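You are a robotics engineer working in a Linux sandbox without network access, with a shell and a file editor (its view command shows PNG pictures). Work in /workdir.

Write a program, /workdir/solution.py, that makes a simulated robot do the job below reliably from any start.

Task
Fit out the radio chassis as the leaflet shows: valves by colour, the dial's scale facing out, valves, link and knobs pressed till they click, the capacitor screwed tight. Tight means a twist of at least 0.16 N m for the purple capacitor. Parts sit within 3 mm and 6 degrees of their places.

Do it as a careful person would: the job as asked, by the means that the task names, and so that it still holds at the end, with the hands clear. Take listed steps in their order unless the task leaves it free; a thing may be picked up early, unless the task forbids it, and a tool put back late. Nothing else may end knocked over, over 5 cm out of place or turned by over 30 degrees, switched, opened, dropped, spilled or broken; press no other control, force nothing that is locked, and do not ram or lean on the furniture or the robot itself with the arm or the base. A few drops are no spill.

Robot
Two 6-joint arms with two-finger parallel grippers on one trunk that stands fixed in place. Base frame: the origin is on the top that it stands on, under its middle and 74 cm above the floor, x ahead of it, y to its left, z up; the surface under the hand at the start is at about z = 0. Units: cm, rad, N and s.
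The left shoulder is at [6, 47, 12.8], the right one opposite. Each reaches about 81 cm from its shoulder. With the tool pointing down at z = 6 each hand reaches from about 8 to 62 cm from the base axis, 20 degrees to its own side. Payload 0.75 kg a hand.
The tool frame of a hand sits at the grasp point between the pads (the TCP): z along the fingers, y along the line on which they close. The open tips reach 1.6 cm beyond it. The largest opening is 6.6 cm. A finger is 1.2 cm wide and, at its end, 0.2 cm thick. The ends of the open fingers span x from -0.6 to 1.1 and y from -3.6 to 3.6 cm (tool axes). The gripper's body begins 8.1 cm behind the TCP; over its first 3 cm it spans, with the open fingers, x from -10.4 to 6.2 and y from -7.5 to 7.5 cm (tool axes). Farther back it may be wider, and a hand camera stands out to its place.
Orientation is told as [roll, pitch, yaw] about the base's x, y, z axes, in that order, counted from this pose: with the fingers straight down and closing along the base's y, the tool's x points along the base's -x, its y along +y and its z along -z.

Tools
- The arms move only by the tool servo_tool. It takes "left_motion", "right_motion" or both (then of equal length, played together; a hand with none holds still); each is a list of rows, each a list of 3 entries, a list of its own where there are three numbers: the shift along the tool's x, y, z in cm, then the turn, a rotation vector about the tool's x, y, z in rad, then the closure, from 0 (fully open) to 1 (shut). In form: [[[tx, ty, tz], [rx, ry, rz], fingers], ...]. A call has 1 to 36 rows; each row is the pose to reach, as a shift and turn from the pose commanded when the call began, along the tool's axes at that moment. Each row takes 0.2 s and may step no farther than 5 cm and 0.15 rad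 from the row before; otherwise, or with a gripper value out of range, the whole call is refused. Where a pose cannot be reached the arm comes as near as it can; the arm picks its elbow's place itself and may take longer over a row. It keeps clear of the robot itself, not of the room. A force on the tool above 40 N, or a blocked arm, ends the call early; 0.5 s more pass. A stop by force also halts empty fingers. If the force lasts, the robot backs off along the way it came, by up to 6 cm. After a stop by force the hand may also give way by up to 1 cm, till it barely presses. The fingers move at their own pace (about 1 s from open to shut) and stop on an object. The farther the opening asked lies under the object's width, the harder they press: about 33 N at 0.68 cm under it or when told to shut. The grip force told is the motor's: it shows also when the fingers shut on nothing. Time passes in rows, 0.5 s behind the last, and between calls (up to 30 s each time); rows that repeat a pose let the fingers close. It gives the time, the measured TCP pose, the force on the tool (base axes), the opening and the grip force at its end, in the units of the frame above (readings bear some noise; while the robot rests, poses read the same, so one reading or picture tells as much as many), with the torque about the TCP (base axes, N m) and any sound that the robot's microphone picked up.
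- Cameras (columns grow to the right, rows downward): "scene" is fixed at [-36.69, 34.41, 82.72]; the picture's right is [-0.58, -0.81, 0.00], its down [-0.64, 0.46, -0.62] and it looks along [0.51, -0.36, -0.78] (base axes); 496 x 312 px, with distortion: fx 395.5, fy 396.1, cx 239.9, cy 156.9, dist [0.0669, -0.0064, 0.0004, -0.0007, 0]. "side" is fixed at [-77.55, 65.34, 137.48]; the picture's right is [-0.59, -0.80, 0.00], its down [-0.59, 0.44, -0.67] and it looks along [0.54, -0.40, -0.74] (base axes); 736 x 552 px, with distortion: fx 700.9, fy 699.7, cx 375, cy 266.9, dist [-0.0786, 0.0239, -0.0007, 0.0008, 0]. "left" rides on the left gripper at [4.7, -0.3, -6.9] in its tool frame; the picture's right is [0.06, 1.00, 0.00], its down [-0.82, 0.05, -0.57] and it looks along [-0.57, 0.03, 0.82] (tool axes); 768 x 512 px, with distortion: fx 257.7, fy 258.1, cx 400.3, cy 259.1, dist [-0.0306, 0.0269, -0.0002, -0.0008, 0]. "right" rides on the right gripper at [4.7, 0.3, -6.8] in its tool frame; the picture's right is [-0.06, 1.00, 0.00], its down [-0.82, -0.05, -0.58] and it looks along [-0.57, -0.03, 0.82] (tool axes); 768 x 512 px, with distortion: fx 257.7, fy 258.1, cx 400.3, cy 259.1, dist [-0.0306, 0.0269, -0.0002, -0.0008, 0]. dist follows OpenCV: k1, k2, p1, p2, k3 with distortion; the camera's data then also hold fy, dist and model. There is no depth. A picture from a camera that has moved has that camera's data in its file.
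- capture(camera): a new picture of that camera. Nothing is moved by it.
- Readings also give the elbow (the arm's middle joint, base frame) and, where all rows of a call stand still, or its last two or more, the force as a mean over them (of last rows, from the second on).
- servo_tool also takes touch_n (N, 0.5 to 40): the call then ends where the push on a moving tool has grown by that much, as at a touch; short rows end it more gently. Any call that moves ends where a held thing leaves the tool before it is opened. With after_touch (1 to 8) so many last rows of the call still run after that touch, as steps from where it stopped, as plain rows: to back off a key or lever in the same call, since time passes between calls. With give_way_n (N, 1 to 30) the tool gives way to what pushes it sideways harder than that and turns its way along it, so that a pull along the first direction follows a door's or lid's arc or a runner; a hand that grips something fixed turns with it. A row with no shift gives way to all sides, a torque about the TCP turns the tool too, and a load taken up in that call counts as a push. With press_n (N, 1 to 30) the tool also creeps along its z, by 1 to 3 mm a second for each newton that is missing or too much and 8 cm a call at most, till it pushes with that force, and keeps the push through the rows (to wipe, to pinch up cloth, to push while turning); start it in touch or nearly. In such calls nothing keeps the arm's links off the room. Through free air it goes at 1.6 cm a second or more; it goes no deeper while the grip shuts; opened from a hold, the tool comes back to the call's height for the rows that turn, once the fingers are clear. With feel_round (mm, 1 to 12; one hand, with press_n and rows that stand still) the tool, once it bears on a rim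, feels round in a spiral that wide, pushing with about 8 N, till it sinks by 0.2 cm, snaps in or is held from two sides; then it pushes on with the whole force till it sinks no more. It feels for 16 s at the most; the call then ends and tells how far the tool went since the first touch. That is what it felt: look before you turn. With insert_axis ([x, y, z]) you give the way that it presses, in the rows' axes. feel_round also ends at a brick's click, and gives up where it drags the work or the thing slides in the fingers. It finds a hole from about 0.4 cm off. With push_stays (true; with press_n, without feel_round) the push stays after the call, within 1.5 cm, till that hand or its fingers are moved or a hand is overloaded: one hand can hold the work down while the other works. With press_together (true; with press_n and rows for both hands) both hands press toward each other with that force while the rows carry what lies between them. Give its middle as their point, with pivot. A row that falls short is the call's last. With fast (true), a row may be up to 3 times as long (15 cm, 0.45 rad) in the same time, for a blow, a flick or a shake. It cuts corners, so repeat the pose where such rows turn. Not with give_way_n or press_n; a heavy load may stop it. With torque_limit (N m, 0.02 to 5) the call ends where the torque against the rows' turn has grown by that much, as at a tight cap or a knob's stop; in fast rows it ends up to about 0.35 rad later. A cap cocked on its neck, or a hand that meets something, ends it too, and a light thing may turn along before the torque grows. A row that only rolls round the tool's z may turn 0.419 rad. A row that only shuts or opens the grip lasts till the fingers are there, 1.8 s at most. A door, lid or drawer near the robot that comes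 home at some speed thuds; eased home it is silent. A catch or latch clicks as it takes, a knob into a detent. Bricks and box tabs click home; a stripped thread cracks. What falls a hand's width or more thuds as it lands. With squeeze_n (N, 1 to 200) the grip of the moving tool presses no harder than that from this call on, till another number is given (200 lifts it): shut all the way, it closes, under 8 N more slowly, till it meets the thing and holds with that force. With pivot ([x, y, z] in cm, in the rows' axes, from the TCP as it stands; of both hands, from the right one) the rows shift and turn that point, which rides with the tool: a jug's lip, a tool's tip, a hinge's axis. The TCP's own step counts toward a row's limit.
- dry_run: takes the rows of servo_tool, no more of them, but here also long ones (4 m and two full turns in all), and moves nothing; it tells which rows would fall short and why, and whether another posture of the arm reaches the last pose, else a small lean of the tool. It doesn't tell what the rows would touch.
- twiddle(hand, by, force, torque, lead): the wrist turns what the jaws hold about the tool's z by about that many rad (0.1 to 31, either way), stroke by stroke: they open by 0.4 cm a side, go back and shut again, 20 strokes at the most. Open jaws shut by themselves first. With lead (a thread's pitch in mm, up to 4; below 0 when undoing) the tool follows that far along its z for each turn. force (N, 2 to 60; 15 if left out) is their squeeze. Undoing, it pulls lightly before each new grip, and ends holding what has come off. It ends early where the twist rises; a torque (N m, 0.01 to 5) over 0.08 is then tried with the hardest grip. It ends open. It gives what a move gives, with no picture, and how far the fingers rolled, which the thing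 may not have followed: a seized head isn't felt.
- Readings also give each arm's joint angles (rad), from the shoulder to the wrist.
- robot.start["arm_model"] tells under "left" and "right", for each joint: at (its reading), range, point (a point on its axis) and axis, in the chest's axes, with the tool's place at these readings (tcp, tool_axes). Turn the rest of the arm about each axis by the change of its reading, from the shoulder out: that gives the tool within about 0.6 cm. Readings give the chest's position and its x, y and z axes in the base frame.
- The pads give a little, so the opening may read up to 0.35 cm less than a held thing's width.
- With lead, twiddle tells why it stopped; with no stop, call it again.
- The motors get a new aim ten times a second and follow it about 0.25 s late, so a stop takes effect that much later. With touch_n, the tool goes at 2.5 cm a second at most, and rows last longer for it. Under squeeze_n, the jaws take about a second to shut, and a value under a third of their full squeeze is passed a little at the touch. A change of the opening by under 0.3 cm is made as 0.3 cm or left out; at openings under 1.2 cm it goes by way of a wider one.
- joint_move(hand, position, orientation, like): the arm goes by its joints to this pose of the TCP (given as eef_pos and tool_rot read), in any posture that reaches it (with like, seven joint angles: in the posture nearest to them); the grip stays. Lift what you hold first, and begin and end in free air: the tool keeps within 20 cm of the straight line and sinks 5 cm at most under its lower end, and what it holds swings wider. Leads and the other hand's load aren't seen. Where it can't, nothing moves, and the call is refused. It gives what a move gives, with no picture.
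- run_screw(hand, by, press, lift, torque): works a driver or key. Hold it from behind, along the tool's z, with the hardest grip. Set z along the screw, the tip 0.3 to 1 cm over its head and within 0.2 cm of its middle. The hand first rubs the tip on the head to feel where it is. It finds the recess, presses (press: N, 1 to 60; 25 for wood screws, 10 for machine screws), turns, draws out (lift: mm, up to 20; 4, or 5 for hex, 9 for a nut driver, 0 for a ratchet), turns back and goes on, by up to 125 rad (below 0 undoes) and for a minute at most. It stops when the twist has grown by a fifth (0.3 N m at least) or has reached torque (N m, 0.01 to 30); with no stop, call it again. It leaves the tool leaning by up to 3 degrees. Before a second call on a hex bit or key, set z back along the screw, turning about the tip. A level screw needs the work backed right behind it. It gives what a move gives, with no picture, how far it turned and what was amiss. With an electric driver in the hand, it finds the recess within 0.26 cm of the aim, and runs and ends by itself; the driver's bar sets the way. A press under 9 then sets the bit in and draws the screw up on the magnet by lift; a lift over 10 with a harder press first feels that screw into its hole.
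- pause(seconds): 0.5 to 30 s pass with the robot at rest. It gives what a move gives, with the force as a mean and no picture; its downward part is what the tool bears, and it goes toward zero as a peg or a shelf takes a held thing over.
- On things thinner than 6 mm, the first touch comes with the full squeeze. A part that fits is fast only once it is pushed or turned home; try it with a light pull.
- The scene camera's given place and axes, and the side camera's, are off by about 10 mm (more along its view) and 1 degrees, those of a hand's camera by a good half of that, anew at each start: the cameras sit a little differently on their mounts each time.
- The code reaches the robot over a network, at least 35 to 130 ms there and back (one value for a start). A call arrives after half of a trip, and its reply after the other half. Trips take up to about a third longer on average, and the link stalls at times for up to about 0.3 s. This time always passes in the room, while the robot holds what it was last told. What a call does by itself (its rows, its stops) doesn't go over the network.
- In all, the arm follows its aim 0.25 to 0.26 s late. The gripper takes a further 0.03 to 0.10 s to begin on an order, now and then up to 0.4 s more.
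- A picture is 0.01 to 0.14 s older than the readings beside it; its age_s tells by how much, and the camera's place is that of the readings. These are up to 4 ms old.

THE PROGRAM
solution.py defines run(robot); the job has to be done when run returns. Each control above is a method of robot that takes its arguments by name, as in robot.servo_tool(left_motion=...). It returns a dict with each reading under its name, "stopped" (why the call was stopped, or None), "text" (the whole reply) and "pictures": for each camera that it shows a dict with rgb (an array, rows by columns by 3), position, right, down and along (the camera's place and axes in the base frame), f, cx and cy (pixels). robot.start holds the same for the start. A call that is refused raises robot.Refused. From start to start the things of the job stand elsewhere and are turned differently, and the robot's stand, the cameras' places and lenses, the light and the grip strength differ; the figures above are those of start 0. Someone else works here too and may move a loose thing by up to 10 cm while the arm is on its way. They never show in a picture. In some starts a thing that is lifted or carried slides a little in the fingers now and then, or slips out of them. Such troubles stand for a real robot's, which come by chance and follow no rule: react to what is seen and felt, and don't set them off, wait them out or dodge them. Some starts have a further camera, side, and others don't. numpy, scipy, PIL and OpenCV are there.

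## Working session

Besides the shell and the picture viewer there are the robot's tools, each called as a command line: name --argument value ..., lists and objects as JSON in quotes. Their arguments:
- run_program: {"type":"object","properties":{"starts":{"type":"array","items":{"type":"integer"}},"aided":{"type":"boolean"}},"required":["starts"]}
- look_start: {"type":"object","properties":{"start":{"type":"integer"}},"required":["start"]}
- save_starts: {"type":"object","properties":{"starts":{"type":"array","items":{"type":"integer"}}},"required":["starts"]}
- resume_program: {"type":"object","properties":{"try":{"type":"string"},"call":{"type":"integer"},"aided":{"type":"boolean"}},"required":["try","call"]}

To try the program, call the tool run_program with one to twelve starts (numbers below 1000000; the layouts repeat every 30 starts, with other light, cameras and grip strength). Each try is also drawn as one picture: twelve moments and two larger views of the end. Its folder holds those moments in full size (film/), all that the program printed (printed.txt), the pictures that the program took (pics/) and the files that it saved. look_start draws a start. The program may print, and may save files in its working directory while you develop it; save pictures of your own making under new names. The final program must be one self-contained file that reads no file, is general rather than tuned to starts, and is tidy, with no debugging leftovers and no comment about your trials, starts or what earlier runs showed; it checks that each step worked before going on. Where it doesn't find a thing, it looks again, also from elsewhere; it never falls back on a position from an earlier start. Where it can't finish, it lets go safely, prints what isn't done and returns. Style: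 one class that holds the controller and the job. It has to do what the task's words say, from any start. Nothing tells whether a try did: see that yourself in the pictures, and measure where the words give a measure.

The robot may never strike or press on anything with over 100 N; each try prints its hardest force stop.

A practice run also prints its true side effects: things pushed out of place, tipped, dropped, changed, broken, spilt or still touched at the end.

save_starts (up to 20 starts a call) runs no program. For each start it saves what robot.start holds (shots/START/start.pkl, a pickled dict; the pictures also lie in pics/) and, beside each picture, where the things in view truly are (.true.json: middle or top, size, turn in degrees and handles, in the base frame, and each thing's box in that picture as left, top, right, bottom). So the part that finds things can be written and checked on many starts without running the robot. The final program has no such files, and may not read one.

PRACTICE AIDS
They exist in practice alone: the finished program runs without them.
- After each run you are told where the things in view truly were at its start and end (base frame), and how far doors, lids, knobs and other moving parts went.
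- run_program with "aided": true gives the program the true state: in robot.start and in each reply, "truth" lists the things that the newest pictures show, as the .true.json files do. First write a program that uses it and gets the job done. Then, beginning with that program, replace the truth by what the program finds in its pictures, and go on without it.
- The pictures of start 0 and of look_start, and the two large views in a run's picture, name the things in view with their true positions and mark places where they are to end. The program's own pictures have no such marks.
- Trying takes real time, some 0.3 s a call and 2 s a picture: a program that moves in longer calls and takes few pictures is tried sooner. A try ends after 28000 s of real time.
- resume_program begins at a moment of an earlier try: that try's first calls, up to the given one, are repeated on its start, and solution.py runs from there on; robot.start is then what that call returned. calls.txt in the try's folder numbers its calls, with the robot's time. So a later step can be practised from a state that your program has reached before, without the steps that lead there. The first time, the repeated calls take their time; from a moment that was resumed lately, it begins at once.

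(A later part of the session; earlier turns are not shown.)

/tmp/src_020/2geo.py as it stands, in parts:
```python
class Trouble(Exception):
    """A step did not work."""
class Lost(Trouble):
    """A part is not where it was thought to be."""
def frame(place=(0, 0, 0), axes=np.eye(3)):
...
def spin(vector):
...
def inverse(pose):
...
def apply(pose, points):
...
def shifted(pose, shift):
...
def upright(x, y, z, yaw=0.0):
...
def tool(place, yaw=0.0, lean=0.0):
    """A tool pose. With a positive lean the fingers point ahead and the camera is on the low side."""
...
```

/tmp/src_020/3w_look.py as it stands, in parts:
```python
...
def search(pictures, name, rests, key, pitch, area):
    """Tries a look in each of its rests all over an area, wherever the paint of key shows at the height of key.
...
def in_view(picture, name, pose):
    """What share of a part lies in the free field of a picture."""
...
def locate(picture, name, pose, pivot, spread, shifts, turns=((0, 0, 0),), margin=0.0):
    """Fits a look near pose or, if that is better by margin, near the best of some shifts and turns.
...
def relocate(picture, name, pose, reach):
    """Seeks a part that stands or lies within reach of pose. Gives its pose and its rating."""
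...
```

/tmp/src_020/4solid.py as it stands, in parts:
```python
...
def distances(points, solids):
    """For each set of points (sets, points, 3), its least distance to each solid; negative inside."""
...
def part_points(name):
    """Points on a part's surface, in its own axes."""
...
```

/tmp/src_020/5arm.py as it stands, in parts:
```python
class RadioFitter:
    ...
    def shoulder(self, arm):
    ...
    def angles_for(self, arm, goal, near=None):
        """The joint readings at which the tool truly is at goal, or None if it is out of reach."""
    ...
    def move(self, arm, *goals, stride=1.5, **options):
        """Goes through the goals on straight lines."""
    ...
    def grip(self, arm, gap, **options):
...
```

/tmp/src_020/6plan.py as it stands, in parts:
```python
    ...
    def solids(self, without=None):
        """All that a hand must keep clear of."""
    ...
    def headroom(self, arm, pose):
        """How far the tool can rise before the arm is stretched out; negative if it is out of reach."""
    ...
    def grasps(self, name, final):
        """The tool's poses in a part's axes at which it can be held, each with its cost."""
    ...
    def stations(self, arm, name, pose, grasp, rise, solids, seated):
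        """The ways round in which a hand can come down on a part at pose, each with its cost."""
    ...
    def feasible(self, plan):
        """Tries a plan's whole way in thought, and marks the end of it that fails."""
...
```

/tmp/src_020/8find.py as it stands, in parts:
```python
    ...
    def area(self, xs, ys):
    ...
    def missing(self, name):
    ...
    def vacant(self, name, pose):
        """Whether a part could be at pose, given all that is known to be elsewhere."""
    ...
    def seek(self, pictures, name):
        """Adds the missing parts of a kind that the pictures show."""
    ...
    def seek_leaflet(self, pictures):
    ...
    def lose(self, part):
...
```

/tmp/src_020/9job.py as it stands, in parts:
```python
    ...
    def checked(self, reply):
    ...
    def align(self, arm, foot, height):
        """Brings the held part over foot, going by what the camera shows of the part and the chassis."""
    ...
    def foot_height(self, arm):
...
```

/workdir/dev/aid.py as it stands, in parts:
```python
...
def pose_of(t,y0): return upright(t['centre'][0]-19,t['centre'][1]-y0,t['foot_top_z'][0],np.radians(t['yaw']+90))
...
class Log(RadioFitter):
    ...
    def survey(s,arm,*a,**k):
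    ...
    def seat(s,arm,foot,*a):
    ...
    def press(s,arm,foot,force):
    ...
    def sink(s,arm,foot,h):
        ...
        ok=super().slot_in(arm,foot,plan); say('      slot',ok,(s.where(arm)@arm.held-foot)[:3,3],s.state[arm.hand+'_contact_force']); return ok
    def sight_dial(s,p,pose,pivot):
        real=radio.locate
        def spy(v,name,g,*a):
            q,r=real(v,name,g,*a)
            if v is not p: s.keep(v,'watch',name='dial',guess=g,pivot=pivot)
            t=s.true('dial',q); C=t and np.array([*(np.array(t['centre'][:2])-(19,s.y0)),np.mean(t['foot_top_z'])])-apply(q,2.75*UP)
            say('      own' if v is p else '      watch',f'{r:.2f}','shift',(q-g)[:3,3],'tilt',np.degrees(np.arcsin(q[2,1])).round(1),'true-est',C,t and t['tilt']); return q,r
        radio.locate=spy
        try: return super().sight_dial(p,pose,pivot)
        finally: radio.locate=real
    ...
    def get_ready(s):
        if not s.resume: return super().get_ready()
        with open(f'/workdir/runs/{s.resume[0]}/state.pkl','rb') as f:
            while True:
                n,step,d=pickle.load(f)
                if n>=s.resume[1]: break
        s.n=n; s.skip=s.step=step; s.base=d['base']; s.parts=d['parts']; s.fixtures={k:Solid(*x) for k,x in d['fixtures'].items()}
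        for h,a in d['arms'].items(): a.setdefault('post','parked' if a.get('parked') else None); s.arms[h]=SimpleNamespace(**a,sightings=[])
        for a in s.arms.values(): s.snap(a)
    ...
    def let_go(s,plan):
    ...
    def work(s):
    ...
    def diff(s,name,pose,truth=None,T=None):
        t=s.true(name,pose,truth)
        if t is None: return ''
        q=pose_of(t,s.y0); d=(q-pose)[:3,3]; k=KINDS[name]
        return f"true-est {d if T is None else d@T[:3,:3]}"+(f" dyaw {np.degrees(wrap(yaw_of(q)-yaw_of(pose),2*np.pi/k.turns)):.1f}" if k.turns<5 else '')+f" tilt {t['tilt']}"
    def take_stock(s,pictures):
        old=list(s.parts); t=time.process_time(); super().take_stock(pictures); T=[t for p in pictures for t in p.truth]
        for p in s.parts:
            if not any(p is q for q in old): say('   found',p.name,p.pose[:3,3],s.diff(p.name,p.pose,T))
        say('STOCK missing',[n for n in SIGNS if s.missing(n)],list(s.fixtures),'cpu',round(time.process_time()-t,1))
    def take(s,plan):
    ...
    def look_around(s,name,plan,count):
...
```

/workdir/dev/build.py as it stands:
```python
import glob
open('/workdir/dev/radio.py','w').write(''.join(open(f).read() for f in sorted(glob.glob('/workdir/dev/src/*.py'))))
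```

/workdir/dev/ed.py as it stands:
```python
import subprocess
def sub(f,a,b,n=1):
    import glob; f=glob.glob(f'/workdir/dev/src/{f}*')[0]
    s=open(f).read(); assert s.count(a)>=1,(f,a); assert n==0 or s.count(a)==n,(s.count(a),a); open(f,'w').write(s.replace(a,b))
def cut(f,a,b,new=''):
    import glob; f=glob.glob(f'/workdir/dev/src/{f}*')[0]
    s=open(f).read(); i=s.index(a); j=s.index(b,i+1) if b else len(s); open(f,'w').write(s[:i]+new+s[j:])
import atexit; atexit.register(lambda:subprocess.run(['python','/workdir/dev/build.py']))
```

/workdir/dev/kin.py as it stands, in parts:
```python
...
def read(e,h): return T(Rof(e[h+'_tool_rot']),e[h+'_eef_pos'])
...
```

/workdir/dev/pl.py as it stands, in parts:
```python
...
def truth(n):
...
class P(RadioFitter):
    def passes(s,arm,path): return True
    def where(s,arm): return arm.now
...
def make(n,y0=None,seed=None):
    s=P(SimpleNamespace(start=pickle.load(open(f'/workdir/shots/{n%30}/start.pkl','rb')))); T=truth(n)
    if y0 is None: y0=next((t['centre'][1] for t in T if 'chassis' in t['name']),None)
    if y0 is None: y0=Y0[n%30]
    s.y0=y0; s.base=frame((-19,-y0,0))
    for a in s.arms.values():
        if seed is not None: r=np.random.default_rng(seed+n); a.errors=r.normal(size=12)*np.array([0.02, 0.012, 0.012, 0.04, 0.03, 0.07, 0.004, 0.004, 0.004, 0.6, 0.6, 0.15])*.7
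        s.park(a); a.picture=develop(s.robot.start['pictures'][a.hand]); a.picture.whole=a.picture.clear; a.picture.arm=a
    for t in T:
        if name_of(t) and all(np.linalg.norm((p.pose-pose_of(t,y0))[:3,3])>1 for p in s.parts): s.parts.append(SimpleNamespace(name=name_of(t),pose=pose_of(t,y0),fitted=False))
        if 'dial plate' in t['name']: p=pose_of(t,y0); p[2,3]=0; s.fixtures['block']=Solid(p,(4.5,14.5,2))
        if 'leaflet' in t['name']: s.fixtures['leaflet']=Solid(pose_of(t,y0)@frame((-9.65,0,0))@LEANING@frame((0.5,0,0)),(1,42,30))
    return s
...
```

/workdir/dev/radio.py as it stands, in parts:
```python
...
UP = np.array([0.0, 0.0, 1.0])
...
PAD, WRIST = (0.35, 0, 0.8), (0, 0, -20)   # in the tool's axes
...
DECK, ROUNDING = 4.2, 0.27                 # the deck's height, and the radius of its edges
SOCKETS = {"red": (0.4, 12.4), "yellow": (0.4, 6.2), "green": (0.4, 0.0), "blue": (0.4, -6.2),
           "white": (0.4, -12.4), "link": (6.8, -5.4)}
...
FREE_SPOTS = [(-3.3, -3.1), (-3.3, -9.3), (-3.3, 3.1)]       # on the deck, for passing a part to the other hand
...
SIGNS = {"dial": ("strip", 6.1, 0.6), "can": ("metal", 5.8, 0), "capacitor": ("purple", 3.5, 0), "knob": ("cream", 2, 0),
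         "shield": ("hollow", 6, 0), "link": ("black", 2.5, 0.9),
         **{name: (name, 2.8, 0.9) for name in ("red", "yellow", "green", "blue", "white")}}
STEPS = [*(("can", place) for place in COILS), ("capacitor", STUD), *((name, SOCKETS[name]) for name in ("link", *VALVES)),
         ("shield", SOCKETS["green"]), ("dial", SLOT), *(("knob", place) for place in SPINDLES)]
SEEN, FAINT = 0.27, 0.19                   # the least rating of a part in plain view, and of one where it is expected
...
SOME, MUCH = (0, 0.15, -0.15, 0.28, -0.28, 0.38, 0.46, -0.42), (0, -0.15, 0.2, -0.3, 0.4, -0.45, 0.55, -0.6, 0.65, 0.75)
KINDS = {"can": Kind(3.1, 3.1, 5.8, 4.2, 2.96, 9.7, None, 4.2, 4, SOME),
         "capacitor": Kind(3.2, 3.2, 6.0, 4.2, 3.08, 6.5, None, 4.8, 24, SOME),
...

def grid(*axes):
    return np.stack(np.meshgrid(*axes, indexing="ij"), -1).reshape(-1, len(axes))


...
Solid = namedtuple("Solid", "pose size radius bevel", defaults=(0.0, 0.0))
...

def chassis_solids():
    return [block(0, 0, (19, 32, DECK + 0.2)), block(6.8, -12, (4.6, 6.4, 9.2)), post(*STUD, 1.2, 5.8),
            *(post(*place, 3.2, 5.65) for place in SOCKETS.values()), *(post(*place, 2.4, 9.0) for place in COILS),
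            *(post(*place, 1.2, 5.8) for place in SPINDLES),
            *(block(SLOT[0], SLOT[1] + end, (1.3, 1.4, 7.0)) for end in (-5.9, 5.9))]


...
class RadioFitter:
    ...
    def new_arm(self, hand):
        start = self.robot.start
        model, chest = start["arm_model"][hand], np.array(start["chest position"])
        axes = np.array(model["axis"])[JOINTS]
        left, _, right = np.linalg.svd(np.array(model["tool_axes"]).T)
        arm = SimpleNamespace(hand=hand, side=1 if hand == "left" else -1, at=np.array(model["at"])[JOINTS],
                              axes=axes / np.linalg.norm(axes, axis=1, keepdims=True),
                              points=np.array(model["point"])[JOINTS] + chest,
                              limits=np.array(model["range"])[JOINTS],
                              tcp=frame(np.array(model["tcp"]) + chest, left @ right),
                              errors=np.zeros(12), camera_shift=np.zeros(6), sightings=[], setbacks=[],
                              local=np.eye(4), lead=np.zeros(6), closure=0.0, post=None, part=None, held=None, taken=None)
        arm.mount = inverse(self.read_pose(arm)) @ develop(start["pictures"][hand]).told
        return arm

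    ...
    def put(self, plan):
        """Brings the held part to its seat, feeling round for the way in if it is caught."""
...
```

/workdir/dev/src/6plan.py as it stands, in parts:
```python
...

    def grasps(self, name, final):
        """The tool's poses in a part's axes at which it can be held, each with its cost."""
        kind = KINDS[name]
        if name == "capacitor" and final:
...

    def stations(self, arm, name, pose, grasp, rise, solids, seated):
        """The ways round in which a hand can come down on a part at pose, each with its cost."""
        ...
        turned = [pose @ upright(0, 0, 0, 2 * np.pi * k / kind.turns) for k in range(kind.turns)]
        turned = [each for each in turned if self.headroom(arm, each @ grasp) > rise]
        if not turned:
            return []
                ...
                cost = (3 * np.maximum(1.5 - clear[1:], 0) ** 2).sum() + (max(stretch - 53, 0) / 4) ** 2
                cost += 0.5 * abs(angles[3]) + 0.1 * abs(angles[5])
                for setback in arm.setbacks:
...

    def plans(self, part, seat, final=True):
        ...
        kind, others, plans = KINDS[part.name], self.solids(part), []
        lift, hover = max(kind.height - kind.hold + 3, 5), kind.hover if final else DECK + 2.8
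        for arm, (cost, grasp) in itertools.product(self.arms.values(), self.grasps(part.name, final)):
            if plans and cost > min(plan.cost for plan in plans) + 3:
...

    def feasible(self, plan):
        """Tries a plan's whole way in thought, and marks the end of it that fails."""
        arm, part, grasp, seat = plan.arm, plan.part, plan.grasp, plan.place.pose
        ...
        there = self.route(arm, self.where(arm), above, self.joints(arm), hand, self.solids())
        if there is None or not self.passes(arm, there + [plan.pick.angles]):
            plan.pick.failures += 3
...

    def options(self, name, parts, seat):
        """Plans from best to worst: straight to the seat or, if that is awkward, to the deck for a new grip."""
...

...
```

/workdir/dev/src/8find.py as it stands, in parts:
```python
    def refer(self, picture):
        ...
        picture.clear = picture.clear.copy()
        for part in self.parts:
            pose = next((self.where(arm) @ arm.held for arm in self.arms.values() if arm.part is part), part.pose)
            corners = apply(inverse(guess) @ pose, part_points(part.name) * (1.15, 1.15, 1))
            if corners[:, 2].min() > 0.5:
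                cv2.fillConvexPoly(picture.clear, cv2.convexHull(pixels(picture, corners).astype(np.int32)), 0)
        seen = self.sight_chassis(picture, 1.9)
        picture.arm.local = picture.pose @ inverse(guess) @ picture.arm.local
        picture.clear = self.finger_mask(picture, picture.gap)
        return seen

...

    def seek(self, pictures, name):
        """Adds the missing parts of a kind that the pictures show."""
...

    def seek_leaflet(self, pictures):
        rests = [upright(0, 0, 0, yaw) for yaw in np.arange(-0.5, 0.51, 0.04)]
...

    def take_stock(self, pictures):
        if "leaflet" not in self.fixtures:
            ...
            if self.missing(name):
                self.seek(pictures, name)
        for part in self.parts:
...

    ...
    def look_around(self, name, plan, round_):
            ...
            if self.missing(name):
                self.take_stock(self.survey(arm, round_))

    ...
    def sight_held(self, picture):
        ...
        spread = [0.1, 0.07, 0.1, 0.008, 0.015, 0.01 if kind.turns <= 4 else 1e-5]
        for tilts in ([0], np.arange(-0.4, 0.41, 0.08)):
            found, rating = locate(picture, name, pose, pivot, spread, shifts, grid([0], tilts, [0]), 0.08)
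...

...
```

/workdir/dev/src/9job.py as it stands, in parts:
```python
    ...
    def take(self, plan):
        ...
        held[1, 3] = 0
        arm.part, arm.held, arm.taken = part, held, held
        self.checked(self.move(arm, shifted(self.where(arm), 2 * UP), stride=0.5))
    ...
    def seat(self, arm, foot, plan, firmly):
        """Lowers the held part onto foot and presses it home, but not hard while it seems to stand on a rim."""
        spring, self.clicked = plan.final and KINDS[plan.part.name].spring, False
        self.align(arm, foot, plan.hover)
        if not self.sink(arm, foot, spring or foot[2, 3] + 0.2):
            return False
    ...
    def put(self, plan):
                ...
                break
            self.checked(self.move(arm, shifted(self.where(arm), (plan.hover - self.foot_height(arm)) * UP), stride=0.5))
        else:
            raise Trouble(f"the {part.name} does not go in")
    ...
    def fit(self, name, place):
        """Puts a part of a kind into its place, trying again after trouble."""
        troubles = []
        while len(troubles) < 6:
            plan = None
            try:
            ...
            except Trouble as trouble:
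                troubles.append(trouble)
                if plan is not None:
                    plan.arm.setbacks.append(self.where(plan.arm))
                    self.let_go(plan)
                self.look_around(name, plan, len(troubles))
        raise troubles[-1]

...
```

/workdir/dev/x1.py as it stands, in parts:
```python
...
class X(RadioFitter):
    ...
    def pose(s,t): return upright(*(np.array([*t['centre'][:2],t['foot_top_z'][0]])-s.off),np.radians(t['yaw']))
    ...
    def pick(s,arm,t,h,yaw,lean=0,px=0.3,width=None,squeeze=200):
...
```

```bash
cd /workdir/dev; python - <<'E'
from pl import *
for n in (0,1,2):
    for t in truth(n):
        if 'block' in t['name']: print(t['name'],t['centre'],t['size'],t['yaw'])
E
python - <<'E'
from ed import *
# margin in the dry run
cut('6plan','    def grasps(','    def stations(','''    def grasps(self, part, final):
        """The tool's poses in a part's axes at which it can be held, each with its cost."""
        name, kind = part.name, KINDS[part.name]
        if name == "capacitor" and final:
            yield 0, tool((0, 0, kind.hold + PAD[2]))
            return
        for lean, yaw in itertools.product(STEEP if lying(part.pose) else kind.leans,
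                                           (np.pi / 2, -np.pi / 2) if name == "dial" else (0,)):
            cost = abs(lean) * (6 if lean < 0 and name != "knob" else 1.5) + 4 * lean ** 2 + 3 * (yaw < 0)
            yield 4 if lying(part.pose) else cost, tool((0, -np.sign(yaw), kind.hold), yaw, lean) @ inverse(frame(PAD))

''')
sub('6plan','''        turned = [each for each in turned if self.headroom(arm, each @ grasp) > rise]''',
'''        turned = [each for each in turned if self.headroom(arm, each @ grasp) > rise
                  and abs((each @ grasp)[2, 1]) < 0.13 and (each @ grasp)[2, 2] < -0.4]''')
sub('6plan','''                cost += 0.5 * abs(angles[3]) + 0.1 * abs(angles[5])''','''                cost += 0.5 * abs(angles[3]) + 0.1 * abs(angles[5]) + lying(pose) * 8 * max(0.6 - angles[4], 0)''')
sub('6plan','kind.hover if final else DECK + 2.8','kind.hover if final else seat[2, 3] + 2.8')
sub('6plan','self.grasps(part.name, final)','self.grasps(part, final)')
sub('6plan','''    def feasible(self, plan):
        """Tries a plan's whole way in thought, and marks the end of it that fails."""''','''    def feasible(self, plan, margin):
        """Tries a plan's whole way in thought, a margin beyond the part, and marks the end of it that fails."""''')
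sub('6plan','''        if there is None or not self.passes(arm, there + [plan.pick.angles]):''','''        inward = (self.shoulder(arm) - above[:3, 3]) * (1, 1, 0)
        beyond = self.angles_for(arm, shifted(plan.pick.pose @ grasp, margin * (0.5 * inward / np.linalg.norm(inward) - UP)))
        if there is None or beyond is None or not self.passes(arm, there + [beyond]):''')
cut('6plan','    def options(','','''    def spots(self, part):
        """Free places where a part can be stood for a new grip."""
        places = [(*place, DECK) for place in FREE_SPOTS if part.name in ("can", "capacitor")]
        if lying(part.pose) and part.name not in SOCKETS:
            places += list(grid((-6, 2, 10), np.sign(part.pose[1, 3]) * np.array([22, 29, 36]), [0]))
        points = part_points(part.name) + UP
        return [upright(*place) for place in places if distances((points + place)[None], self.solids(part)).min() > 0.5]

    def options(self, parts, seat):
        """Plans from best to worst: straight to the seat or, if that is awkward, to a spot for a new grip."""
        plans = sorted((plan for part in parts for plan in self.plans(part, seat)), key=lambda plan: plan.cost)
        yield from (plan for plan in plans if plan.cost <= 3)
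        plans = [plan for plan in plans if plan.cost > 3]
        for part in parts:
            was = part.pose
            for spot in self.spots(part):
                part.pose = spot
                onward = self.plans(part, seat)
                part.pose = was
                for plan in onward and self.plans(part, spot, final=False):
                    plan.cost += onward[0].cost + 1.5 - 4 * lying(was)
                    plans.append(plan)
        yield from sorted(plans, key=lambda plan: plan.cost)

    def choose(self, name, seat):
        """The best plan that works for a loose part of a kind."""
        parts = [part for part in self.parts if part.name == name and not part.fitted]
        for margin in (1.2, 0):
            for plan in self.options(parts, seat):
                if self.feasible(plan, margin):
                    plan.pick, plan.seat = plan.pick.pose, plan.place.pose
                    return plan
        for part in parts:
            self.lose(part)
        raise Lost(f"no hand can bring the {name} to its place" if parts else f"no {name} is in sight")
''')
sub('1head','''KINDS = {"can"''','''STEEP = (0.8, 0.95, 1.1, -0.8, -0.92)      # for a part that lies on its side and has to be stood up
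KINDS = {"can"''')
sub('2geo','def grid(','''def lying(pose):
    return pose[2, 2] < 0.5


def grid(''')
E
sed -i 's/^\(    def park(s,arm)\)/    def marks_in_view(s,*a): return 90\n\1/' pl.py
cat > ly.py <<'E'
"""offline: plans for lying parts"""
from pl import *
import multiprocessing as mp
def lie(name,x,y,yaw): k=KINDS[name]; return upright(x,y,k.width/2,yaw)@frame(axes=spin((0,np.pi/2,0)))@frame((0,0,-k.height/2))
def one(a):
    n,step=a; r=np.random.default_rng(n*20+step); s=make(n); name,place=STEPS[step]
    for nm,pl in STEPS[:step]:
        q=next(p for p in s.parts if p.name==nm and not getattr(p,'fitted')); q.pose=upright(*pl,KINDS[nm].seat); q.fitted=True
    c=[p for p in s.parts if p.name==name and not p.fitted]; part=c[0]
    s.parts=[p for p in s.parts if not any(p is q for q in c[1:])]; x,y=part.pose[:2,3]
    for _ in range(99):
        yaw=r.uniform(0,6.28); d=r.uniform(3,6); P=lie(name,x+d*np.cos(yaw),y+d*np.sin(yaw),yaw+r.normal()*.3)
        if distances(apply(P,part_points(name))[None],s.solids(part)[1:]).min()>.1: break
    part.pose=P; t=time.time(); out=f'{n} {name} at {apply(P,3*UP)[:2].round(0)} top {np.degrees(np.arctan2(P[1,2],P[0,2])):.0f}: '
    try:
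        for _ in range(3):
            p=s.choose(name,upright(*place,KINDS[name].seat)); q=s.angles_for(p.arm,p.pick@p.grasp); w=s.angles_for(p.arm,p.seat@p.grasp)
            out+=f"{p.arm.hand[0]} {'F' if p.final else 'relay'+str(p.seat[:3,3].round(0))} lean {np.arcsin(-p.grasp[2,0]):.2f} cost {p.cost:.1f} wrist {q[3:5].round(1)}>{w[3:5].round(1)}; "
            part.pose=p.seat
            if p.final: break
    except Trouble as e: out+='FAIL '+str(e)
    return out+f' {time.time()-t:.0f}s'
if __name__=='__main__':
    with mp.Pool(2) as pool:
        for o in pool.imap(one,[(n,st) for st in eval(sys.argv[1]) for n in range(int(sys.argv[2]))]): print(o)
E
time python ly.py 1,2,9 14
```

```text
0 can at [  9. -26.] top -11: FAIL no hand can bring the can to its place 2s
1 can at [  9. -34.] top -110: r relay[-3. -3.  4.] lean 0.95 cost 3.8 wrist [1.1 0.7]>[0.8 1.7]; l F lean 0.15 cost 1.1 wrist [0.  1.2]>[0.1 1.1];  2s
2 can at [ 12. -30.] top -17: r relay[-3. -3.  4.] lean 0.80 cost 6.6 wrist [0.4 1.5]>[1.2 0.2]; l F lean 0.15 cost 1.1 wrist [0.  1.2]>[0.1 1.1];  2s
3 can at [  3. -24.] top 125: FAIL no hand can bring the can to its place 2s
4 can at [  8. -33.] top 144: FAIL no hand can bring the can to its place 2s
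5 can at [  9. -37.] top -10: r relay[-3. -3.  4.] lean 0.95 cost 6.7 wrist [0.2 1.4]>[0.8 1.7]; l F lean 0.15 cost 1.1 wrist [0.  1.2]>[0.1 1.1];  2s
6 can at [ 16. -30.] top -128: FAIL no hand can bring the can to its place 2s
7 can at [  7. -39.] top -95: r relay[-3. -3.  4.] lean 0.80 cost 3.6 wrist [0.9 1. ]>[0.7 1.6]; l F lean 0.15 cost 1.1 wrist [0.  1.2]>[0.1 1.1];  2s
8 can at [ -3. -36.] top -168: FAIL no hand can bring the can to its place 3s
9 can at [ 10. -40.] top -100: r relay[-3. -3.  4.] lean 0.80 cost 3.6 wrist [1. 1.]>[0.7 1.6]; l F lean 0.15 cost 1.1 wrist [0.  1.2]>[0.1 1.1];  2s
10 can at [ 23. -31.] top -39: r relay[-3. -3.  4.] lean -0.80 cost 3.5 wrist [0.5 1.6]>[0.7 1.6]; l F lean 0.15 cost 1.1 wrist [0.  1.2]>[0.1 1.1];  2s
11 can at [  4. -36.] top 151: FAIL no hand can bring the can to its place 2s
12 can at [  7. -27.] top 99: FAIL no hand can bring the can to its place 2s
13 can at [  8. -28.] top 126: FAIL no hand can bring the can to its place 2s
0 capacitor at [ 15. -26.] top 87: r relay[ 10. -29.   0.] lean 1.10 cost 6.0 wrist [-0.3  1.3]>[0.4 1.9]; r F lean -0.00 cost 0.5 wrist [-0.   0.9]>[0.  1.4];  1s
1 capacitor at [ 13. -33.] top 109: r relay[ 10. -36.   0.] lean -0.92 cost 2.7 wrist [-0.6  1.2]>[0.2 1.7]; r F lean -0.00 cost 0.5 wrist [-0.   0.9]>[0.  1.4];  1s
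2 capacitor at [  6. -42.] top -69: r relay[-3. -9.  4.] lean 0.80 cost 2.6 wrist [0.6 1.2]>[-0.3  0. ]; r F lean -0.00 cost 0.5 wrist [-0.   1.2]>[0.  1.4];  2s
3 capacitor at [ 14. -40.] top -149: r relay[-3. -9.  4.] lean -0.92 cost 7.9 wrist [ 0.2 -0.1]>[-1.7  0.4]; l F lean -0.00 cost 0.0 wrist [-0.   1.3]>[-0.   1.2];  1s
4 capacitor at [ 14. -41.] top 18: r relay[-3. -9.  4.] lean 0.95 cost 2.1 wrist [-0.   1.5]>[ 0.1 -0.2]; r F lean -0.00 cost 0.5 wrist [0.  1.2]>[0.  1.4];  2s
5 capacitor at [ 19. -35.] top 74: r relay[-3. -9.  4.] lean 0.95 cost 2.3 wrist [-0.4  1.4]>[ 0.1 -0.2]; r F lean -0.00 cost 0.5 wrist [0.  1.2]>[0.  1.4];  2s
6 capacitor at [  8. -45.] top -63: r relay[ 10. -22.   0.] lean 0.80 cost 2.5 wrist [0.5 1.3]>[ 0.3 -0.2]; r F lean -0.00 cost 0.5 wrist [0. 1.]>[0.  1.4];  2s
7 capacitor at [ 21. -28.] top 4: r relay[-3. -9.  4.] lean 0.95 cost 2.2 wrist [0.2 1.7]>[ 0.1 -0.2]; r F lean -0.00 cost 0.5 wrist [0.  1.2]>[0.  1.4];  2s
8 capacitor at [ 17. -40.] top 31: FAIL no hand can bring the capacitor to its place 2s
9 capacitor at [ 18. -34.] top 87: r relay[-3. -9.  4.] lean 0.95 cost 2.4 wrist [-0.5  1.4]>[ 0.1 -0.2]; r F lean -0.00 cost 0.5 wrist [0.  1.2]>[0.  1.4];  2s
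10 capacitor at [ 15. -33.] top 106: r relay[ 10. -36.   0.] lean -0.92 cost 2.6 wrist [-0.6  1.2]>[0.1 1.8]; r F lean -0.00 cost 0.5 wrist [-0.   0.9]>[0.  1.4];  2s
11 capacitor at [ 15. -26.] top 154: FAIL no hand can bring the capacitor to its place 1s
12 capacitor at [ 11. -40.] top 36: FAIL no hand can bring the capacitor to its place 2s
13 capacitor at [ 22. -43.] top -56: r relay[-3. -9.  4.] lean 0.95 cost 2.3 wrist [0.4 1.4]>[ 0.1 -0.2]; r F lean -0.00 cost 0.5 wrist [0.  1.2]>[0.  1.4];  2s
0 shield at [-13.  21.] top -75: FAIL no hand can bring the shield to its place 9s
1 shield at [-6. 22.] top 15: l relay[10. 22.  0.] lean 1.10 cost 3.0 wrist [0.5 1. ]>[ 0.1 -0.8]; l F lean -0.00 cost 1.1 wrist [0. 1.]>[-0.   1.4];  6s
2 shield at [-12.  24.] top 135: l relay[10. 22.  0.] lean 0.95 cost 3.3 wrist [-1.   0.7]>[ 0.2 -0.4]; l F lean -0.00 cost 1.1 wrist [0. 1.]>[-0.   1.4];  7s
3 shield at [-18.  20.] top -105: l relay[10. 22.  0.] lean 0.80 cost 2.7 wrist [0.  1.5]>[0.3 1.7]; l F lean -0.00 cost 0.8 wrist [-0.   0.9]>[-0.   1.2];  5s
4 shield at [-24.  16.] top -134: l relay[ 2. 22.  0.] lean 0.80 cost 2.8 wrist [-0.2  1.7]>[-0.2 -0.1]; l F lean -0.00 cost 1.1 wrist [0.  0.9]>[-0.   1.4];  6s
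5 shield at [-17.  21.] top -164: l relay[10. 22.  0.] lean 0.95 cost 2.9 wrist [-0.4  1.3]>[ 0.2 -0.4]; l F lean -0.00 cost 1.1 wrist [0. 1.]>[-0.   1.4];  6s
6 shield at [-11.  31.] top 133: FAIL no hand can bring the shield to its place 9s
7 shield at [-5. 22.] top 17: l relay[10. 22.  0.] lean 0.95 cost 3.0 wrist [0.6 1.1]>[ 0.2 -0.4]; l F lean -0.00 cost 1.1 wrist [-0.  1.]>[-0.   1.4];  6s
8 shield at [-15.  26.] top -161: l relay[10. 22.  0.] lean 0.95 cost 2.9 wrist [-0.4  1.2]>[ 0.2 -0.4]; l F lean -0.00 cost 1.1 wrist [0. 1.]>[-0.   1.4];  6s
9 shield at [-17.  23.] top -167: l relay[ 2. 22.  0.] lean 0.80 cost 3.0 wrist [-0.5  1.4]>[-0.2 -0.1]; l F lean -0.00 cost 1.1 wrist [0.  0.9]>[-0.   1.4];  5s
10 shield at [-15.  20.] top 77: l relay[10. 29.  0.] lean 1.10 cost 6.2 wrist [0.5 0.3]>[-0.4  1.9]; l F lean -0.00 cost 1.1 wrist [0.  0.9]>[-0.   1.4];  6s
11 shield at [-3. 25.] top -41: FAIL no hand can bring the shield to its place 8s
12 shield at [-1. 25.] top -26: FAIL no hand can bring the shield to its place 8s
13 shield at [-9. 32.] top 136: FAIL no hand can bring the shield to its place 8s
real	1m20.410s
user	2m33.373s
sys	0m0.468s
```

```bash
cd /workdir/dev; python - <<'E'
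from ed import *
sub('1head','STEEP = (0.8, 0.95, 1.1, -0.8, -0.92)      # for a part that lies on its side and has to be stood up',
 'STEEP = (0.8, 0.95, 1.1, 1.35, 1.57, -0.8, -0.92, -1.3, -1.57)       # for a part that lies on its side')
sub('6plan',' + lying(pose) * 8 * max(0.6 - angles[4], 0)',' + 20 * max(0.6 - angles[4], 0) * (grasp[2, 2] > -0.72)')
cut('6plan','    def spots(','    def choose(','''    def spots(self, part, laid):
        """Free places where a part can be stood for a new grip or, if it lies, be laid another way round."""
        table = grid((-6, 2, 10), np.sign(part.pose[1, 3]) * np.array([22, 29, 36])) if lying(part.pose) else []
        if laid:
            spots = [on_its_side(part.name, x, y, yaw) for x, y in table for yaw in np.arange(6) * np.pi / 3]
        else:
            spots = ([upright(x, y, DECK) for x, y in FREE_SPOTS if part.name in ("can", "capacitor")]
                     + [upright(x, y, 0) for x, y in table if part.name not in SOCKETS])
        points, others = part_points(part.name), self.solids(part)
        return [spot for spot in spots if distances(apply(spot, points)[None] + UP, others).min() > 0.5]

    def detours(self, part, seat, laid):
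        """Plans that bring a part to a spot, each with the cost of going on from there."""
        was, plans = part.pose, []
        for spot in self.spots(part, laid):
            part.pose = spot
            onward = self.plans(part, upright(*spot[:2, 3], 0), False) if laid else self.plans(part, seat)
            part.pose = was
            for plan in onward and self.plans(part, spot, False):
                plan.cost += onward[0].cost + 1.5
                plans.append(plan)
        return plans

    def options(self, parts, seat):
        """Plans from best to worst: straight to the seat or, if that is awkward, to a spot for a new grip."""
        plans = sorted((plan for part in parts for plan in self.plans(part, seat)), key=lambda plan: plan.cost)
        yield from (plan for plan in plans if plan.cost <= 3)
        plans = [plan for plan in plans if plan.cost > 3]
        for laid, limit in ((False, 12), (True, np.inf)):
            plans += [plan for part in parts for plan in self.detours(part, seat, laid)]
            yield from sorted((plan for plan in plans if plan.cost <= limit), key=lambda plan: plan.cost)
            plans = [plan for plan in plans if plan.cost > limit]

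''')
sub('6plan','yield 4 if lying(part.pose) else cost,','yield 4 + 3 * final if lying(part.pose) else cost,')
sub('4solid','def chassis_solids','''def on_its_side(name, x, y, yaw):
    """The pose of a part that lies on the table with its top toward yaw."""
    kind = KINDS[name]
    return upright(x, y, kind.width / 2, yaw) @ step((0, 0, 0, 0, np.pi / 2, 0)) @ frame(-kind.height / 2 * UP)


def chassis_solids''')
E
sed -i 's/for _ in range(3):/for _ in range(4):/; s/{p.arm.hand\[0\]} /{p.arm.hand[0]} {"LAY " if lying(p.seat) else ""}/' ly.py
time python ly.py 1,2,9 14 | cut -c1-260
```

```text
0 can at [  9. -26.] top -11: FAIL no hand can bring the can to its place 4s
1 can at [  9. -34.] top -110: r relay[-3. -3.  4.] lean 0.95 cost 7.8 wrist [1.1 0.7]>[0.8 1.7]; l F lean 0.15 cost 1.1 wrist [0.  1.2]>[0.1 1.1];  2s
2 can at [ 12. -30.] top -17: r relay[-3. -9.  4.] lean 0.80 cost 11.5 wrist [0.4 1.5]>[-0.8  1.2]; l F lean 0.28 cost 2.0 wrist [0.1 1.1]>[0.2 0.9];  1s
3 can at [  3. -24.] top 125: r LAY relay[ 11. -39.   2.] lean 1.57 cost 21.2 wrist [-0.   0.9]>[-0.   0.9]; r LAY relay[ 11. -39.   2.] lean 1.57 cost 10.7 wrist [-0.   0.9]>[-0.   0.9]; r LAY relay[ 11. -39.   2.] lean 1.57 cost 10.7 wrist [-0.   0.9]>[-0.  
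4 can at [  8. -33.] top 144: r LAY relay[  9. -19.   2.] lean -1.57 cost 11.4 wrist [0.  0.8]>[0.  0.9]; r relay[-3. -3.  4.] lean 0.95 cost 7.7 wrist [0.8 1. ]>[0.8 1.7]; l F lean 0.15 cost 1.1 wrist [0.  1.2]>[0.1 1.1];  3s
5 can at [  9. -37.] top -10: r relay[-3. -3.  4.] lean 0.95 cost 10.7 wrist [0.2 1.4]>[0.8 1.7]; l F lean 0.15 cost 1.1 wrist [0.  1.2]>[0.1 1.1];  1s
6 can at [ 16. -30.] top -128: r LAY relay[  7. -36.   2.] lean 1.57 cost 10.4 wrist [0.  0.9]>[0.  0.8]; r relay[-3. -3.  4.] lean 0.80 cost 7.2 wrist [0.2 1.6]>[0.7 1.6]; l F lean 0.15 cost 1.1 wrist [0.  1.2]>[0.1 1.1];  4s
7 can at [  7. -39.] top -95: r relay[-3. -3.  4.] lean 0.80 cost 7.6 wrist [0.9 1. ]>[0.7 1.6]; l F lean 0.15 cost 1.1 wrist [0.  1.2]>[0.1 1.1];  2s
8 can at [ -3. -36.] top -168: FAIL no hand can bring the can to its place 4s
9 can at [ 10. -40.] top -100: r relay[-3. -3.  4.] lean 0.80 cost 7.6 wrist [1. 1.]>[0.7 1.6]; l F lean 0.15 cost 1.1 wrist [0.  1.2]>[0.1 1.1];  2s
10 can at [ 23. -31.] top -39: r relay[-3. -3.  4.] lean -0.80 cost 7.5 wrist [0.5 1.6]>[0.7 1.6]; l F lean 0.15 cost 1.1 wrist [0.  1.2]>[0.1 1.1];  2s
11 can at [  4. -36.] top 151: FAIL no hand can bring the can to its place 3s
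12 can at [  7. -27.] top 99: r LAY relay[  7. -36.   2.] lean 1.57 cost 10.5 wrist [-0.   0.8]>[0.  0.8]; r relay[-3. -9.  4.] lean 1.10 cost 8.4 wrist [0.1 1.3]>[-1.1  1.4]; l F lean 0.28 cost 2.0 wrist [0.1 1.1]>[0.2 0.9];  3s
13 can at [  8. -28.] top 126: FAIL no hand can bring the can to its place 4s
0 capacitor at [ 15. -26.] top 87: r relay[ 10. -29.   0.] lean 1.10 cost 10.0 wrist [-0.3  1.3]>[0.4 1.9]; r F lean -0.00 cost 0.5 wrist [-0.   0.9]>[0.  1.4];  1s
1 capacitor at [ 13. -33.] top 109: r relay[ 10. -36.   0.] lean -0.92 cost 6.7 wrist [-0.6  1.2]>[0.2 1.7]; r F lean -0.00 cost 0.5 wrist [-0.   0.9]>[0.  1.4];  1s
2 capacitor at [  6. -42.] top -69: r relay[ 10. -36.   0.] lean -0.92 cost 6.7 wrist [0.5 1.1]>[0.2 1.7]; r F lean -0.00 cost 0.5 wrist [-0.   0.9]>[0.  1.4];  1s
3 capacitor at [ 14. -40.] top -149: r LAY relay[  7. -36.   2.] lean -1.57 cost 10.2 wrist [-0.   0.9]>[-0.   0.9]; r relay[-3. -3.  4.] lean 0.95 cost 6.8 wrist [0.3 1.5]>[-1.3  0.7]; l F lean -0.00 cost 0.0 wrist [-0.   1.2]>[-0.   1.2];  4s
4 capacitor at [ 14. -41.] top 18: r relay[ 10. -36.   0.] lean 0.80 cost 6.5 wrist [-0.   1.6]>[0.3 1.6]; r F lean -0.00 cost 0.5 wrist [-0.   0.9]>[0.  1.4];  2s
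5 capacitor at [ 19. -35.] top 74: r relay[ 10. -36.   0.] lean -0.92 cost 6.5 wrist [-0.4  1.5]>[-0.   1.8]; r F lean -0.00 cost 0.5 wrist [-0.   0.9]>[0.  1.4];  2s
6 capacitor at [  8. -45.] top -63: r relay[ 10. -36.   0.] lean -0.92 cost 6.6 wrist [0.4 1.2]>[0.1 1.8]; r F lean -0.00 cost 0.5 wrist [-0.   0.9]>[0.  1.4];  2s
7 capacitor at [ 21. -28.] top 4: r relay[ 10. -36.   0.] lean -0.92 cost 6.4 wrist [0.2 1.8]>[-0.   1.8]; r F lean -0.00 cost 0.5 wrist [-0.   0.9]>[0.  1.4];  2s
8 capacitor at [ 17. -40.] top 31: FAIL no hand can bring the capacitor to its place 5s
9 capacitor at [ 18. -34.] top 87: r relay[ 10. -36.   0.] lean -0.92 cost 6.6 wrist [-0.5  1.4]>[-0.   1.8]; r F lean -0.00 cost 0.5 wrist [-0.   0.9]>[0.  1.4];  2s
10 capacitor at [ 15. -33.] top 106: r relay[ 10. -36.   0.] lean -0.92 cost 6.6 wrist [-0.6  1.2]>[0.1 1.8]; r F lean -0.00 cost 0.5 wrist [-0.   0.9]>[0.  1.4];  1s
11 capacitor at [ 15. -26.] top 154: r LAY relay[  7. -29.   2.] lean 1.57 cost 10.2 wrist [-0.   0.9]>[0.  0.8]; r relay[ 10. -36.   0.] lean -0.92 cost 6.5 wrist [0.3 1.5]>[-0.   1.8]; r F lean -0.00 cost 0.5 wrist [-0.   0.9]>[0.  1.4];  5s
12 capacitor at [ 11. -40.] top 36: r LAY relay[ 12. -39.   2.] lean -1.57 cost 10.6 wrist [0.  0.8]>[0.  0.8]; r relay[  2. -29.   0.] lean -0.92 cost 6.6 wrist [-0.7  1.1]>[0.  1.7]; r F lean -0.00 cost 0.5 wrist [0.  0.9]>[0.  1.4];  5s
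13 capacitor at [ 22. -43.] top -56: r relay[ 10. -36.   0.] lean -0.80 cost 6.6 wrist [0.5 1.5]>[-0.   1.7]; r F lean -0.00 cost 0.5 wrist [-0.   0.9]>[0.  1.4];  2s
0 shield at [-13.  21.] top -75: FAIL no hand can bring the shield to its place 19s
1 shield at [-6. 22.] top 15: l relay[10. 36.  0.] lean -0.92 cost 7.2 wrist [0.6 1.1]>[-0.   1.8]; l F lean -0.00 cost 1.1 wrist [-0.   0.9]>[-0.   1.4];  5s
2 shield at [-12.  24.] top 135: l relay[10. 36.  0.] lean -0.92 cost 7.3 wrist [-1.   0.8]>[-0.   1.8]; l F lean -0.00 cost 1.1 wrist [0.  0.9]>[-0.   1.4];  5s
3 shield at [-18.  20.] top -105: l relay[10. 22.  0.] lean 0.80 cost 6.7 wrist [0.  1.5]>[0.3 1.7]; l F lean -0.00 cost 0.8 wrist [-0.   0.9]>[-0.   1.2];  4s
4 shield at [-24.  16.] top -134: l relay[10. 36.  0.] lean 0.80 cost 7.2 wrist [-0.2  1.7]>[0.3 1.6]; l F lean -0.00 cost 1.1 wrist [-0.   0.9]>[-0.   1.4];  5s
5 shield at [-17.  21.] top -164: l relay[10. 36.  0.] lean -0.92 cost 7.1 wrist [-0.5  1.3]>[-0.   1.8]; l F lean -0.00 cost 1.1 wrist [-0.   0.9]>[-0.   1.4];  5s
6 shield at [-11.  31.] top 133: l LAY relay[ 4. 39.  2.] lean -1.57 cost 15.7 wrist [0.  0.9]>[0.  0.8]; l relay[10. 36.  0.] lean -0.92 cost 7.1 wrist [-0.5  1.2]>[-0.   1.8]; l F lean -0.00 cost 1.1 wrist [-0.   0.9]>[-0.   1.4];  14s
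7 shield at [-5. 22.] top 17: l relay[ 2. 29.  0.] lean -0.92 cost 7.2 wrist [0.6 1.1]>[0.  1.7]; l F lean -0.00 cost 1.1 wrist [0.  0.9]>[-0.   1.4];  6s
8 shield at [-15.  26.] top -161: l relay[10. 36.  0.] lean -0.92 cost 7.1 wrist [-0.4  1.3]>[-0.   1.8]; l F lean -0.00 cost 1.1 wrist [-0.   0.9]>[-0.   1.4];  5s
9 shield at [-17.  23.] top -167: l relay[ 2. 36.  0.] lean -0.80 cost 7.2 wrist [-0.5  1.4]>[-0.2  1.5]; l F lean -0.00 cost 1.1 wrist [0. 1.]>[-0.   1.4];  4s
10 shield at [-15.  20.] top 77: l LAY relay[ 7. 29.  2.] lean -1.57 cost 10.2 wrist [0.  0.8]>[0.  0.9]; l relay[10. 36.  0.] lean -0.92 cost 7.0 wrist [0.3 1.5]>[-0.   1.8]; l F lean -0.00 cost 1.1 wrist [0.  0.9]>[-0.   1.4];  17s
11 shield at [-3. 25.] top -41: l LAY relay[ 7. 29.  2.] lean -1.57 cost 10.5 wrist [0.  0.8]>[0.  0.9]; l relay[10. 36.  0.] lean -0.92 cost 7.0 wrist [0.3 1.5]>[-0.   1.8]; l F lean -0.00 cost 1.1 wrist [0.  0.9]>[-0.   1.4];  15s
12 shield at [-1. 25.] top -26: l LAY relay[ 7. 29.  2.] lean 1.57 cost 10.0 wrist [0.  0.8]>[0.  0.9]; l relay[10. 36.  0.] lean -0.92 cost 7.0 wrist [0.3 1.5]>[-0.   1.8]; l F lean -0.00 cost 1.1 wrist [-0.   0.9]>[-0.   1.4];  16s
13 shield at [-9. 32.] top 136: FAIL no hand can bring the shield to its place 18s
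real	1m53.375s
user	3m41.007s
sys	0m0.342s
```

```bash
cd /workdir/dev; python - <<'E'
from ed import *
cut('6plan','    def detours(','    def choose(','''    def detours(self, part, seat, laid):
        """Plans that bring a part to a spot, each with the cost of going on from there."""
        was, plans = part.pose, []
        for spot in self.spots(part, laid):
            part.pose = spot
            onward = self.plans(part, seat)
            if not onward and lying(was):
                onward = self.plans(part, upright(*spot[:2, 3], 0) if laid else spot, False)
            part.pose = was
            for plan in onward and self.plans(part, spot, False):
                plan.cost += onward[0].cost + (1.5 if onward[0].final else 6)
                plans.append(plan)
        return plans

    def options(self, parts, seat):
        """Plans from best to worst: straight to the seat or, if that is awkward, to a spot for a new grip."""
        plans = sorted((plan for part in parts for plan in self.plans(part, seat)), key=lambda plan: plan.cost)
        yield from (plan for plan in plans if plan.cost <= 3)
        plans = [plan for plan in plans if plan.cost > 3]
        for laid in (False, True):
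            plans += [plan for part in parts for plan in self.detours(part, seat, laid)]
            yield from sorted(plans, key=lambda plan: plan.cost)
            plans = []

''')
sub('6plan','''        if name == "capacitor" and final:
            yield 0, tool((0, 0, kind.hold + PAD[2]))
            return''','''        if name == "capacitor" and final:
            yield 0, tool((0, 0, kind.hold + PAD[2]))
            return''')
sub('6plan','yield 4 + 3 * final if lying(part.pose) else cost,','yield 4 + 3 * final if lying(part.pose) else cost,')
# perception
cut('8find','    def seek(','    def seek_leaflet(','''    def seek(self, pictures, name, fallen):
        """Adds the missing parts of a kind that the pictures show; with fallen, also those that lie on their side."""
        paint, height, foot = SIGNS[name]
        yaws = {"can": np.arange(6) * np.pi / 12, "dial": np.arange(96) * np.pi / 48}.get(name, [0])
        ways = [([upright(0, 0, foot, yaw) for yaw in yaws], (paint, height))]
        if fallen and name != "dial":
            off_middle = frame(max(KINDS[name].height / 2 - height + foot, 0) * UP)
            ways.append(([on_its_side(name, 0, 0, yaw) @ off_middle for yaw in np.arange(48) * np.pi / 24],
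                         ("copper" if name == "shield" else paint, 0.9 * KINDS[name].width)))
        found = []
        for rests, key in ways:
            for score, pose in search(pictures, name, rests, key, 0.33, self.area((-8, 45), (-56, 56))):
                views = [picture for picture in pictures if in_view(picture, name, pose) > 0.7]
                if score > 0.12 and views and self.vacant(name, pose):
                    pose, rating = max((relocate(picture, name, pose, 1.2) for picture in views), key=lambda each: each[1])
                    if rating > 0.24:
                        found.append((min(score, 0.55) + rating, shifted(pose, (rests[0] - pose)[2, 3] * UP)))
        for merit, pose in sorted(found, key=lambda each: -each[0]):
            if self.missing(name) and merit > 0.5 and self.vacant(name, pose):
                self.parts.append(SimpleNamespace(name=name, pose=pose, fitted=False))

''')
sub('8find','def take_stock(self, pictures):','def take_stock(self, pictures, fallen=False):')
sub('8find','self.seek(pictures, name)','self.seek(pictures, name, fallen)')
sub('8find','self.take_stock(self.survey(arm, round_))','self.take_stock(self.survey(arm, round_), fallen=True)')
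sub('8find','''        for part in self.parts:
            if part.name == "dial" and "block" not in self.fixtures:
                self.fixtures["block"] = Solid(shifted(part.pose, -part.pose[2, 3] * UP), (4.5, 14.5, 2))
''','''        for part in self.parts:
            if part.name == "dial":
                self.fixtures.setdefault("dial block", Solid(shifted(part.pose, -part.pose[2, 3] * UP), (4.5, 14.5, 2)))
        plugs = [part.pose[:2, 3] for part in self.parts if part.name in SOCKETS]
        if len(plugs) == len(SOCKETS):
            middle, size, degrees = cv2.minAreaRect(np.float32(plugs))
            self.fixtures.setdefault("valve block", Solid(upright(*middle, 0, np.radians(degrees)), (*np.add(size, 6), 1.4)))
''')
# tilt search only after a jolt
cut('8find','        for tilts in ([0]','    def sight_dial','''        found, rating = locate(picture, name, pose, pivot, spread, shifts, margin=0.08)
        if rating < (SEEN if arm.jolted else 0.15):
            tilted = locate(picture, name, pose, pivot, spread, shifts, grid([0], np.arange(-0.4, 0.41, 0.08), [0]))
            found, rating = tilted if tilted[1] > rating + 0.1 else (found, rating)
        if rating > FAINT:
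            arm.held = inverse(here) @ found

''')
sub('5arm','local=np.eye(4), lead=np.zeros(6), closure=0.0, post=None, part=None, held=None, taken=None)',
 'local=np.eye(4), lead=np.zeros(6), closure=0.0, post=None,\n                              part=None, held=None, taken=None, jolted=False)')
sub('9job','arm.part, arm.held, arm.taken = part, held, held','arm.part, arm.held, arm.taken, arm.jolted = part, held, held, False')
sub('9job','''                break
            self.checked(self.move(arm, shifted(self.where(arm), (plan.hover''','''                break
            arm.jolted = attempt > 0
            self.checked(self.move(arm, shifted(self.where(arm), (plan.hover''')
# set down for a new grip
sub('9job','''        spring, self.clicked = plan.final and KINDS[plan.part.name].spring, False
        self.align(arm, foot, plan.hover)
''','''        spring, self.clicked = KINDS[plan.part.name].spring, False
        self.align(arm, foot, plan.hover)
        if not plan.final:
            self.sink(arm, foot, foot[2, 3] - 0.6)
            self.press(arm, foot, 3)
            return self.foot_height(arm) < foot[2, 3] + 0.9
''')
sub('9job','''        troubles = []
        while len(troubles) < 6:
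            plan = None''','''        reason = None
        for attempt in range(10):
            plan = None''')
sub('9job','''                troubles.append(trouble)
''','''                reason = trouble
''')
sub('9job','self.look_around(name, plan, len(troubles))','self.look_around(name, plan, attempt)')
sub('9job','raise troubles[-1]','raise reason or Trouble(f"the {name} does not get to its place")')
E
python - <<'E'
s=open('/workdir/dev/aid.py').read()
s=s.replace("def take_stock(s,pictures):","def take_stock(s,pictures,*a,**k):").replace("super().take_stock(pictures);","super().take_stock(pictures,*a,**k);")
s=s.replace("a.setdefault('post',","a.setdefault('jolted',False); a.setdefault('post',")
s=s.replace("""        q=pose_of(t,s.y0); d=""","""        if lying(pose) or t['tilt']>45: return f"true-est mid {np.array(t['centre'])-(19,s.y0,0)-apply(pose,KINDS[name].height/2*UP)} top {np.degrees(np.arctan2(pose[1,2],pose[0,2])):.0f} est tilt {np.degrees(np.arccos(pose[2,2])):.0f} true yaw {t['yaw']} tilt {t['tilt']}"
        q=pose_of(t,s.y0); d=""")
open('/workdir/dev/aid.py','w').write(s)
E
cat > knock.py <<'E'
"""development: lays parts down at random, forgets them, and then does the job"""
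from aid import *
class Knock(Log):
    names=('can','capacitor','shield'); surveys=3
    def get_ready(s):
        super().get_ready()
        if s.resume: return
        r=np.random.default_rng(int(abs(s.parts[0].pose[0,3])*100)); gone=[]
        for name in s.names:
            part=next(p for p in s.parts if p.name==name and not lying(p.pose)); real=s.grasps; x,y=part.pose[:2,3]
            s.grasps=lambda part,final:real(SimpleNamespace(name=part.name,pose=on_its_side(part.name,0,0,0)),False)
            for _ in range(60):
                spot=on_its_side(name,np.clip(x+r.normal()*6,-16,18),np.clip(y+r.normal()*6,-42,42),r.uniform(0,6.28))
                if distances(apply(spot,part_points(name))[None]+UP,s.solids(part)).min()<.9: continue
                plan=next((p for p in s.plans(part,spot,False)[:8] if p.cost<9 and s.feasible(p,1.2)),None)
                if plan: break
            del s.grasps
            if not plan: say('cannot lay',name); continue
            plan.pick,plan.seat=plan.pick.pose,plan.place.pose; say('LAY',name,plan.arm.hand,np.arcsin(-plan.grasp[2,0]).round(2),spot[:3,3],'top',np.degrees(np.arctan2(spot[1,2],spot[0,2])).round())
            try: s.take(plan); s.put(plan); gone.append(part)
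            except Trouble: s.let_go(plan)
        for k in range(s.surveys):
            for arm in s.arms.values(): s.survey(arm,k)
        for part in gone: say('   laid',part.name,part.pose[:3,3],'top',np.degrees(np.arctan2(part.pose[1,2],part.pose[0,2])).round()); s.lose(part)
        with open('laid.pkl','wb') as f: pickle.dump([(p.name,p.pose) for p in gone],f)
E
cat > /workdir/solution.py <<'E'
import sys; sys.path.insert(0,'/workdir/dev')
from knock import *
Knock.last=0; Knock.names=('can','capacitor','shield','knob','red','link')
def run(robot): Knock(robot).work()
E
sed -i "s/s.fixtures\['block'\]/s.fixtures['dial block']/" pl.py; python ly.py 1 5 | cut -c1-250
```

```text
Traceback (most recent call last):
  File "/workdir/dev/ly.py", line 25, in <module>
    for o in pool.imap(one,[(n,st) for st in eval(sys.argv[1]) for n in range(int(sys.argv[2]))]): print(o)
                                             ~~~~^^^^^^^^^^^^^
TypeError: 'int' object is not iterable
```

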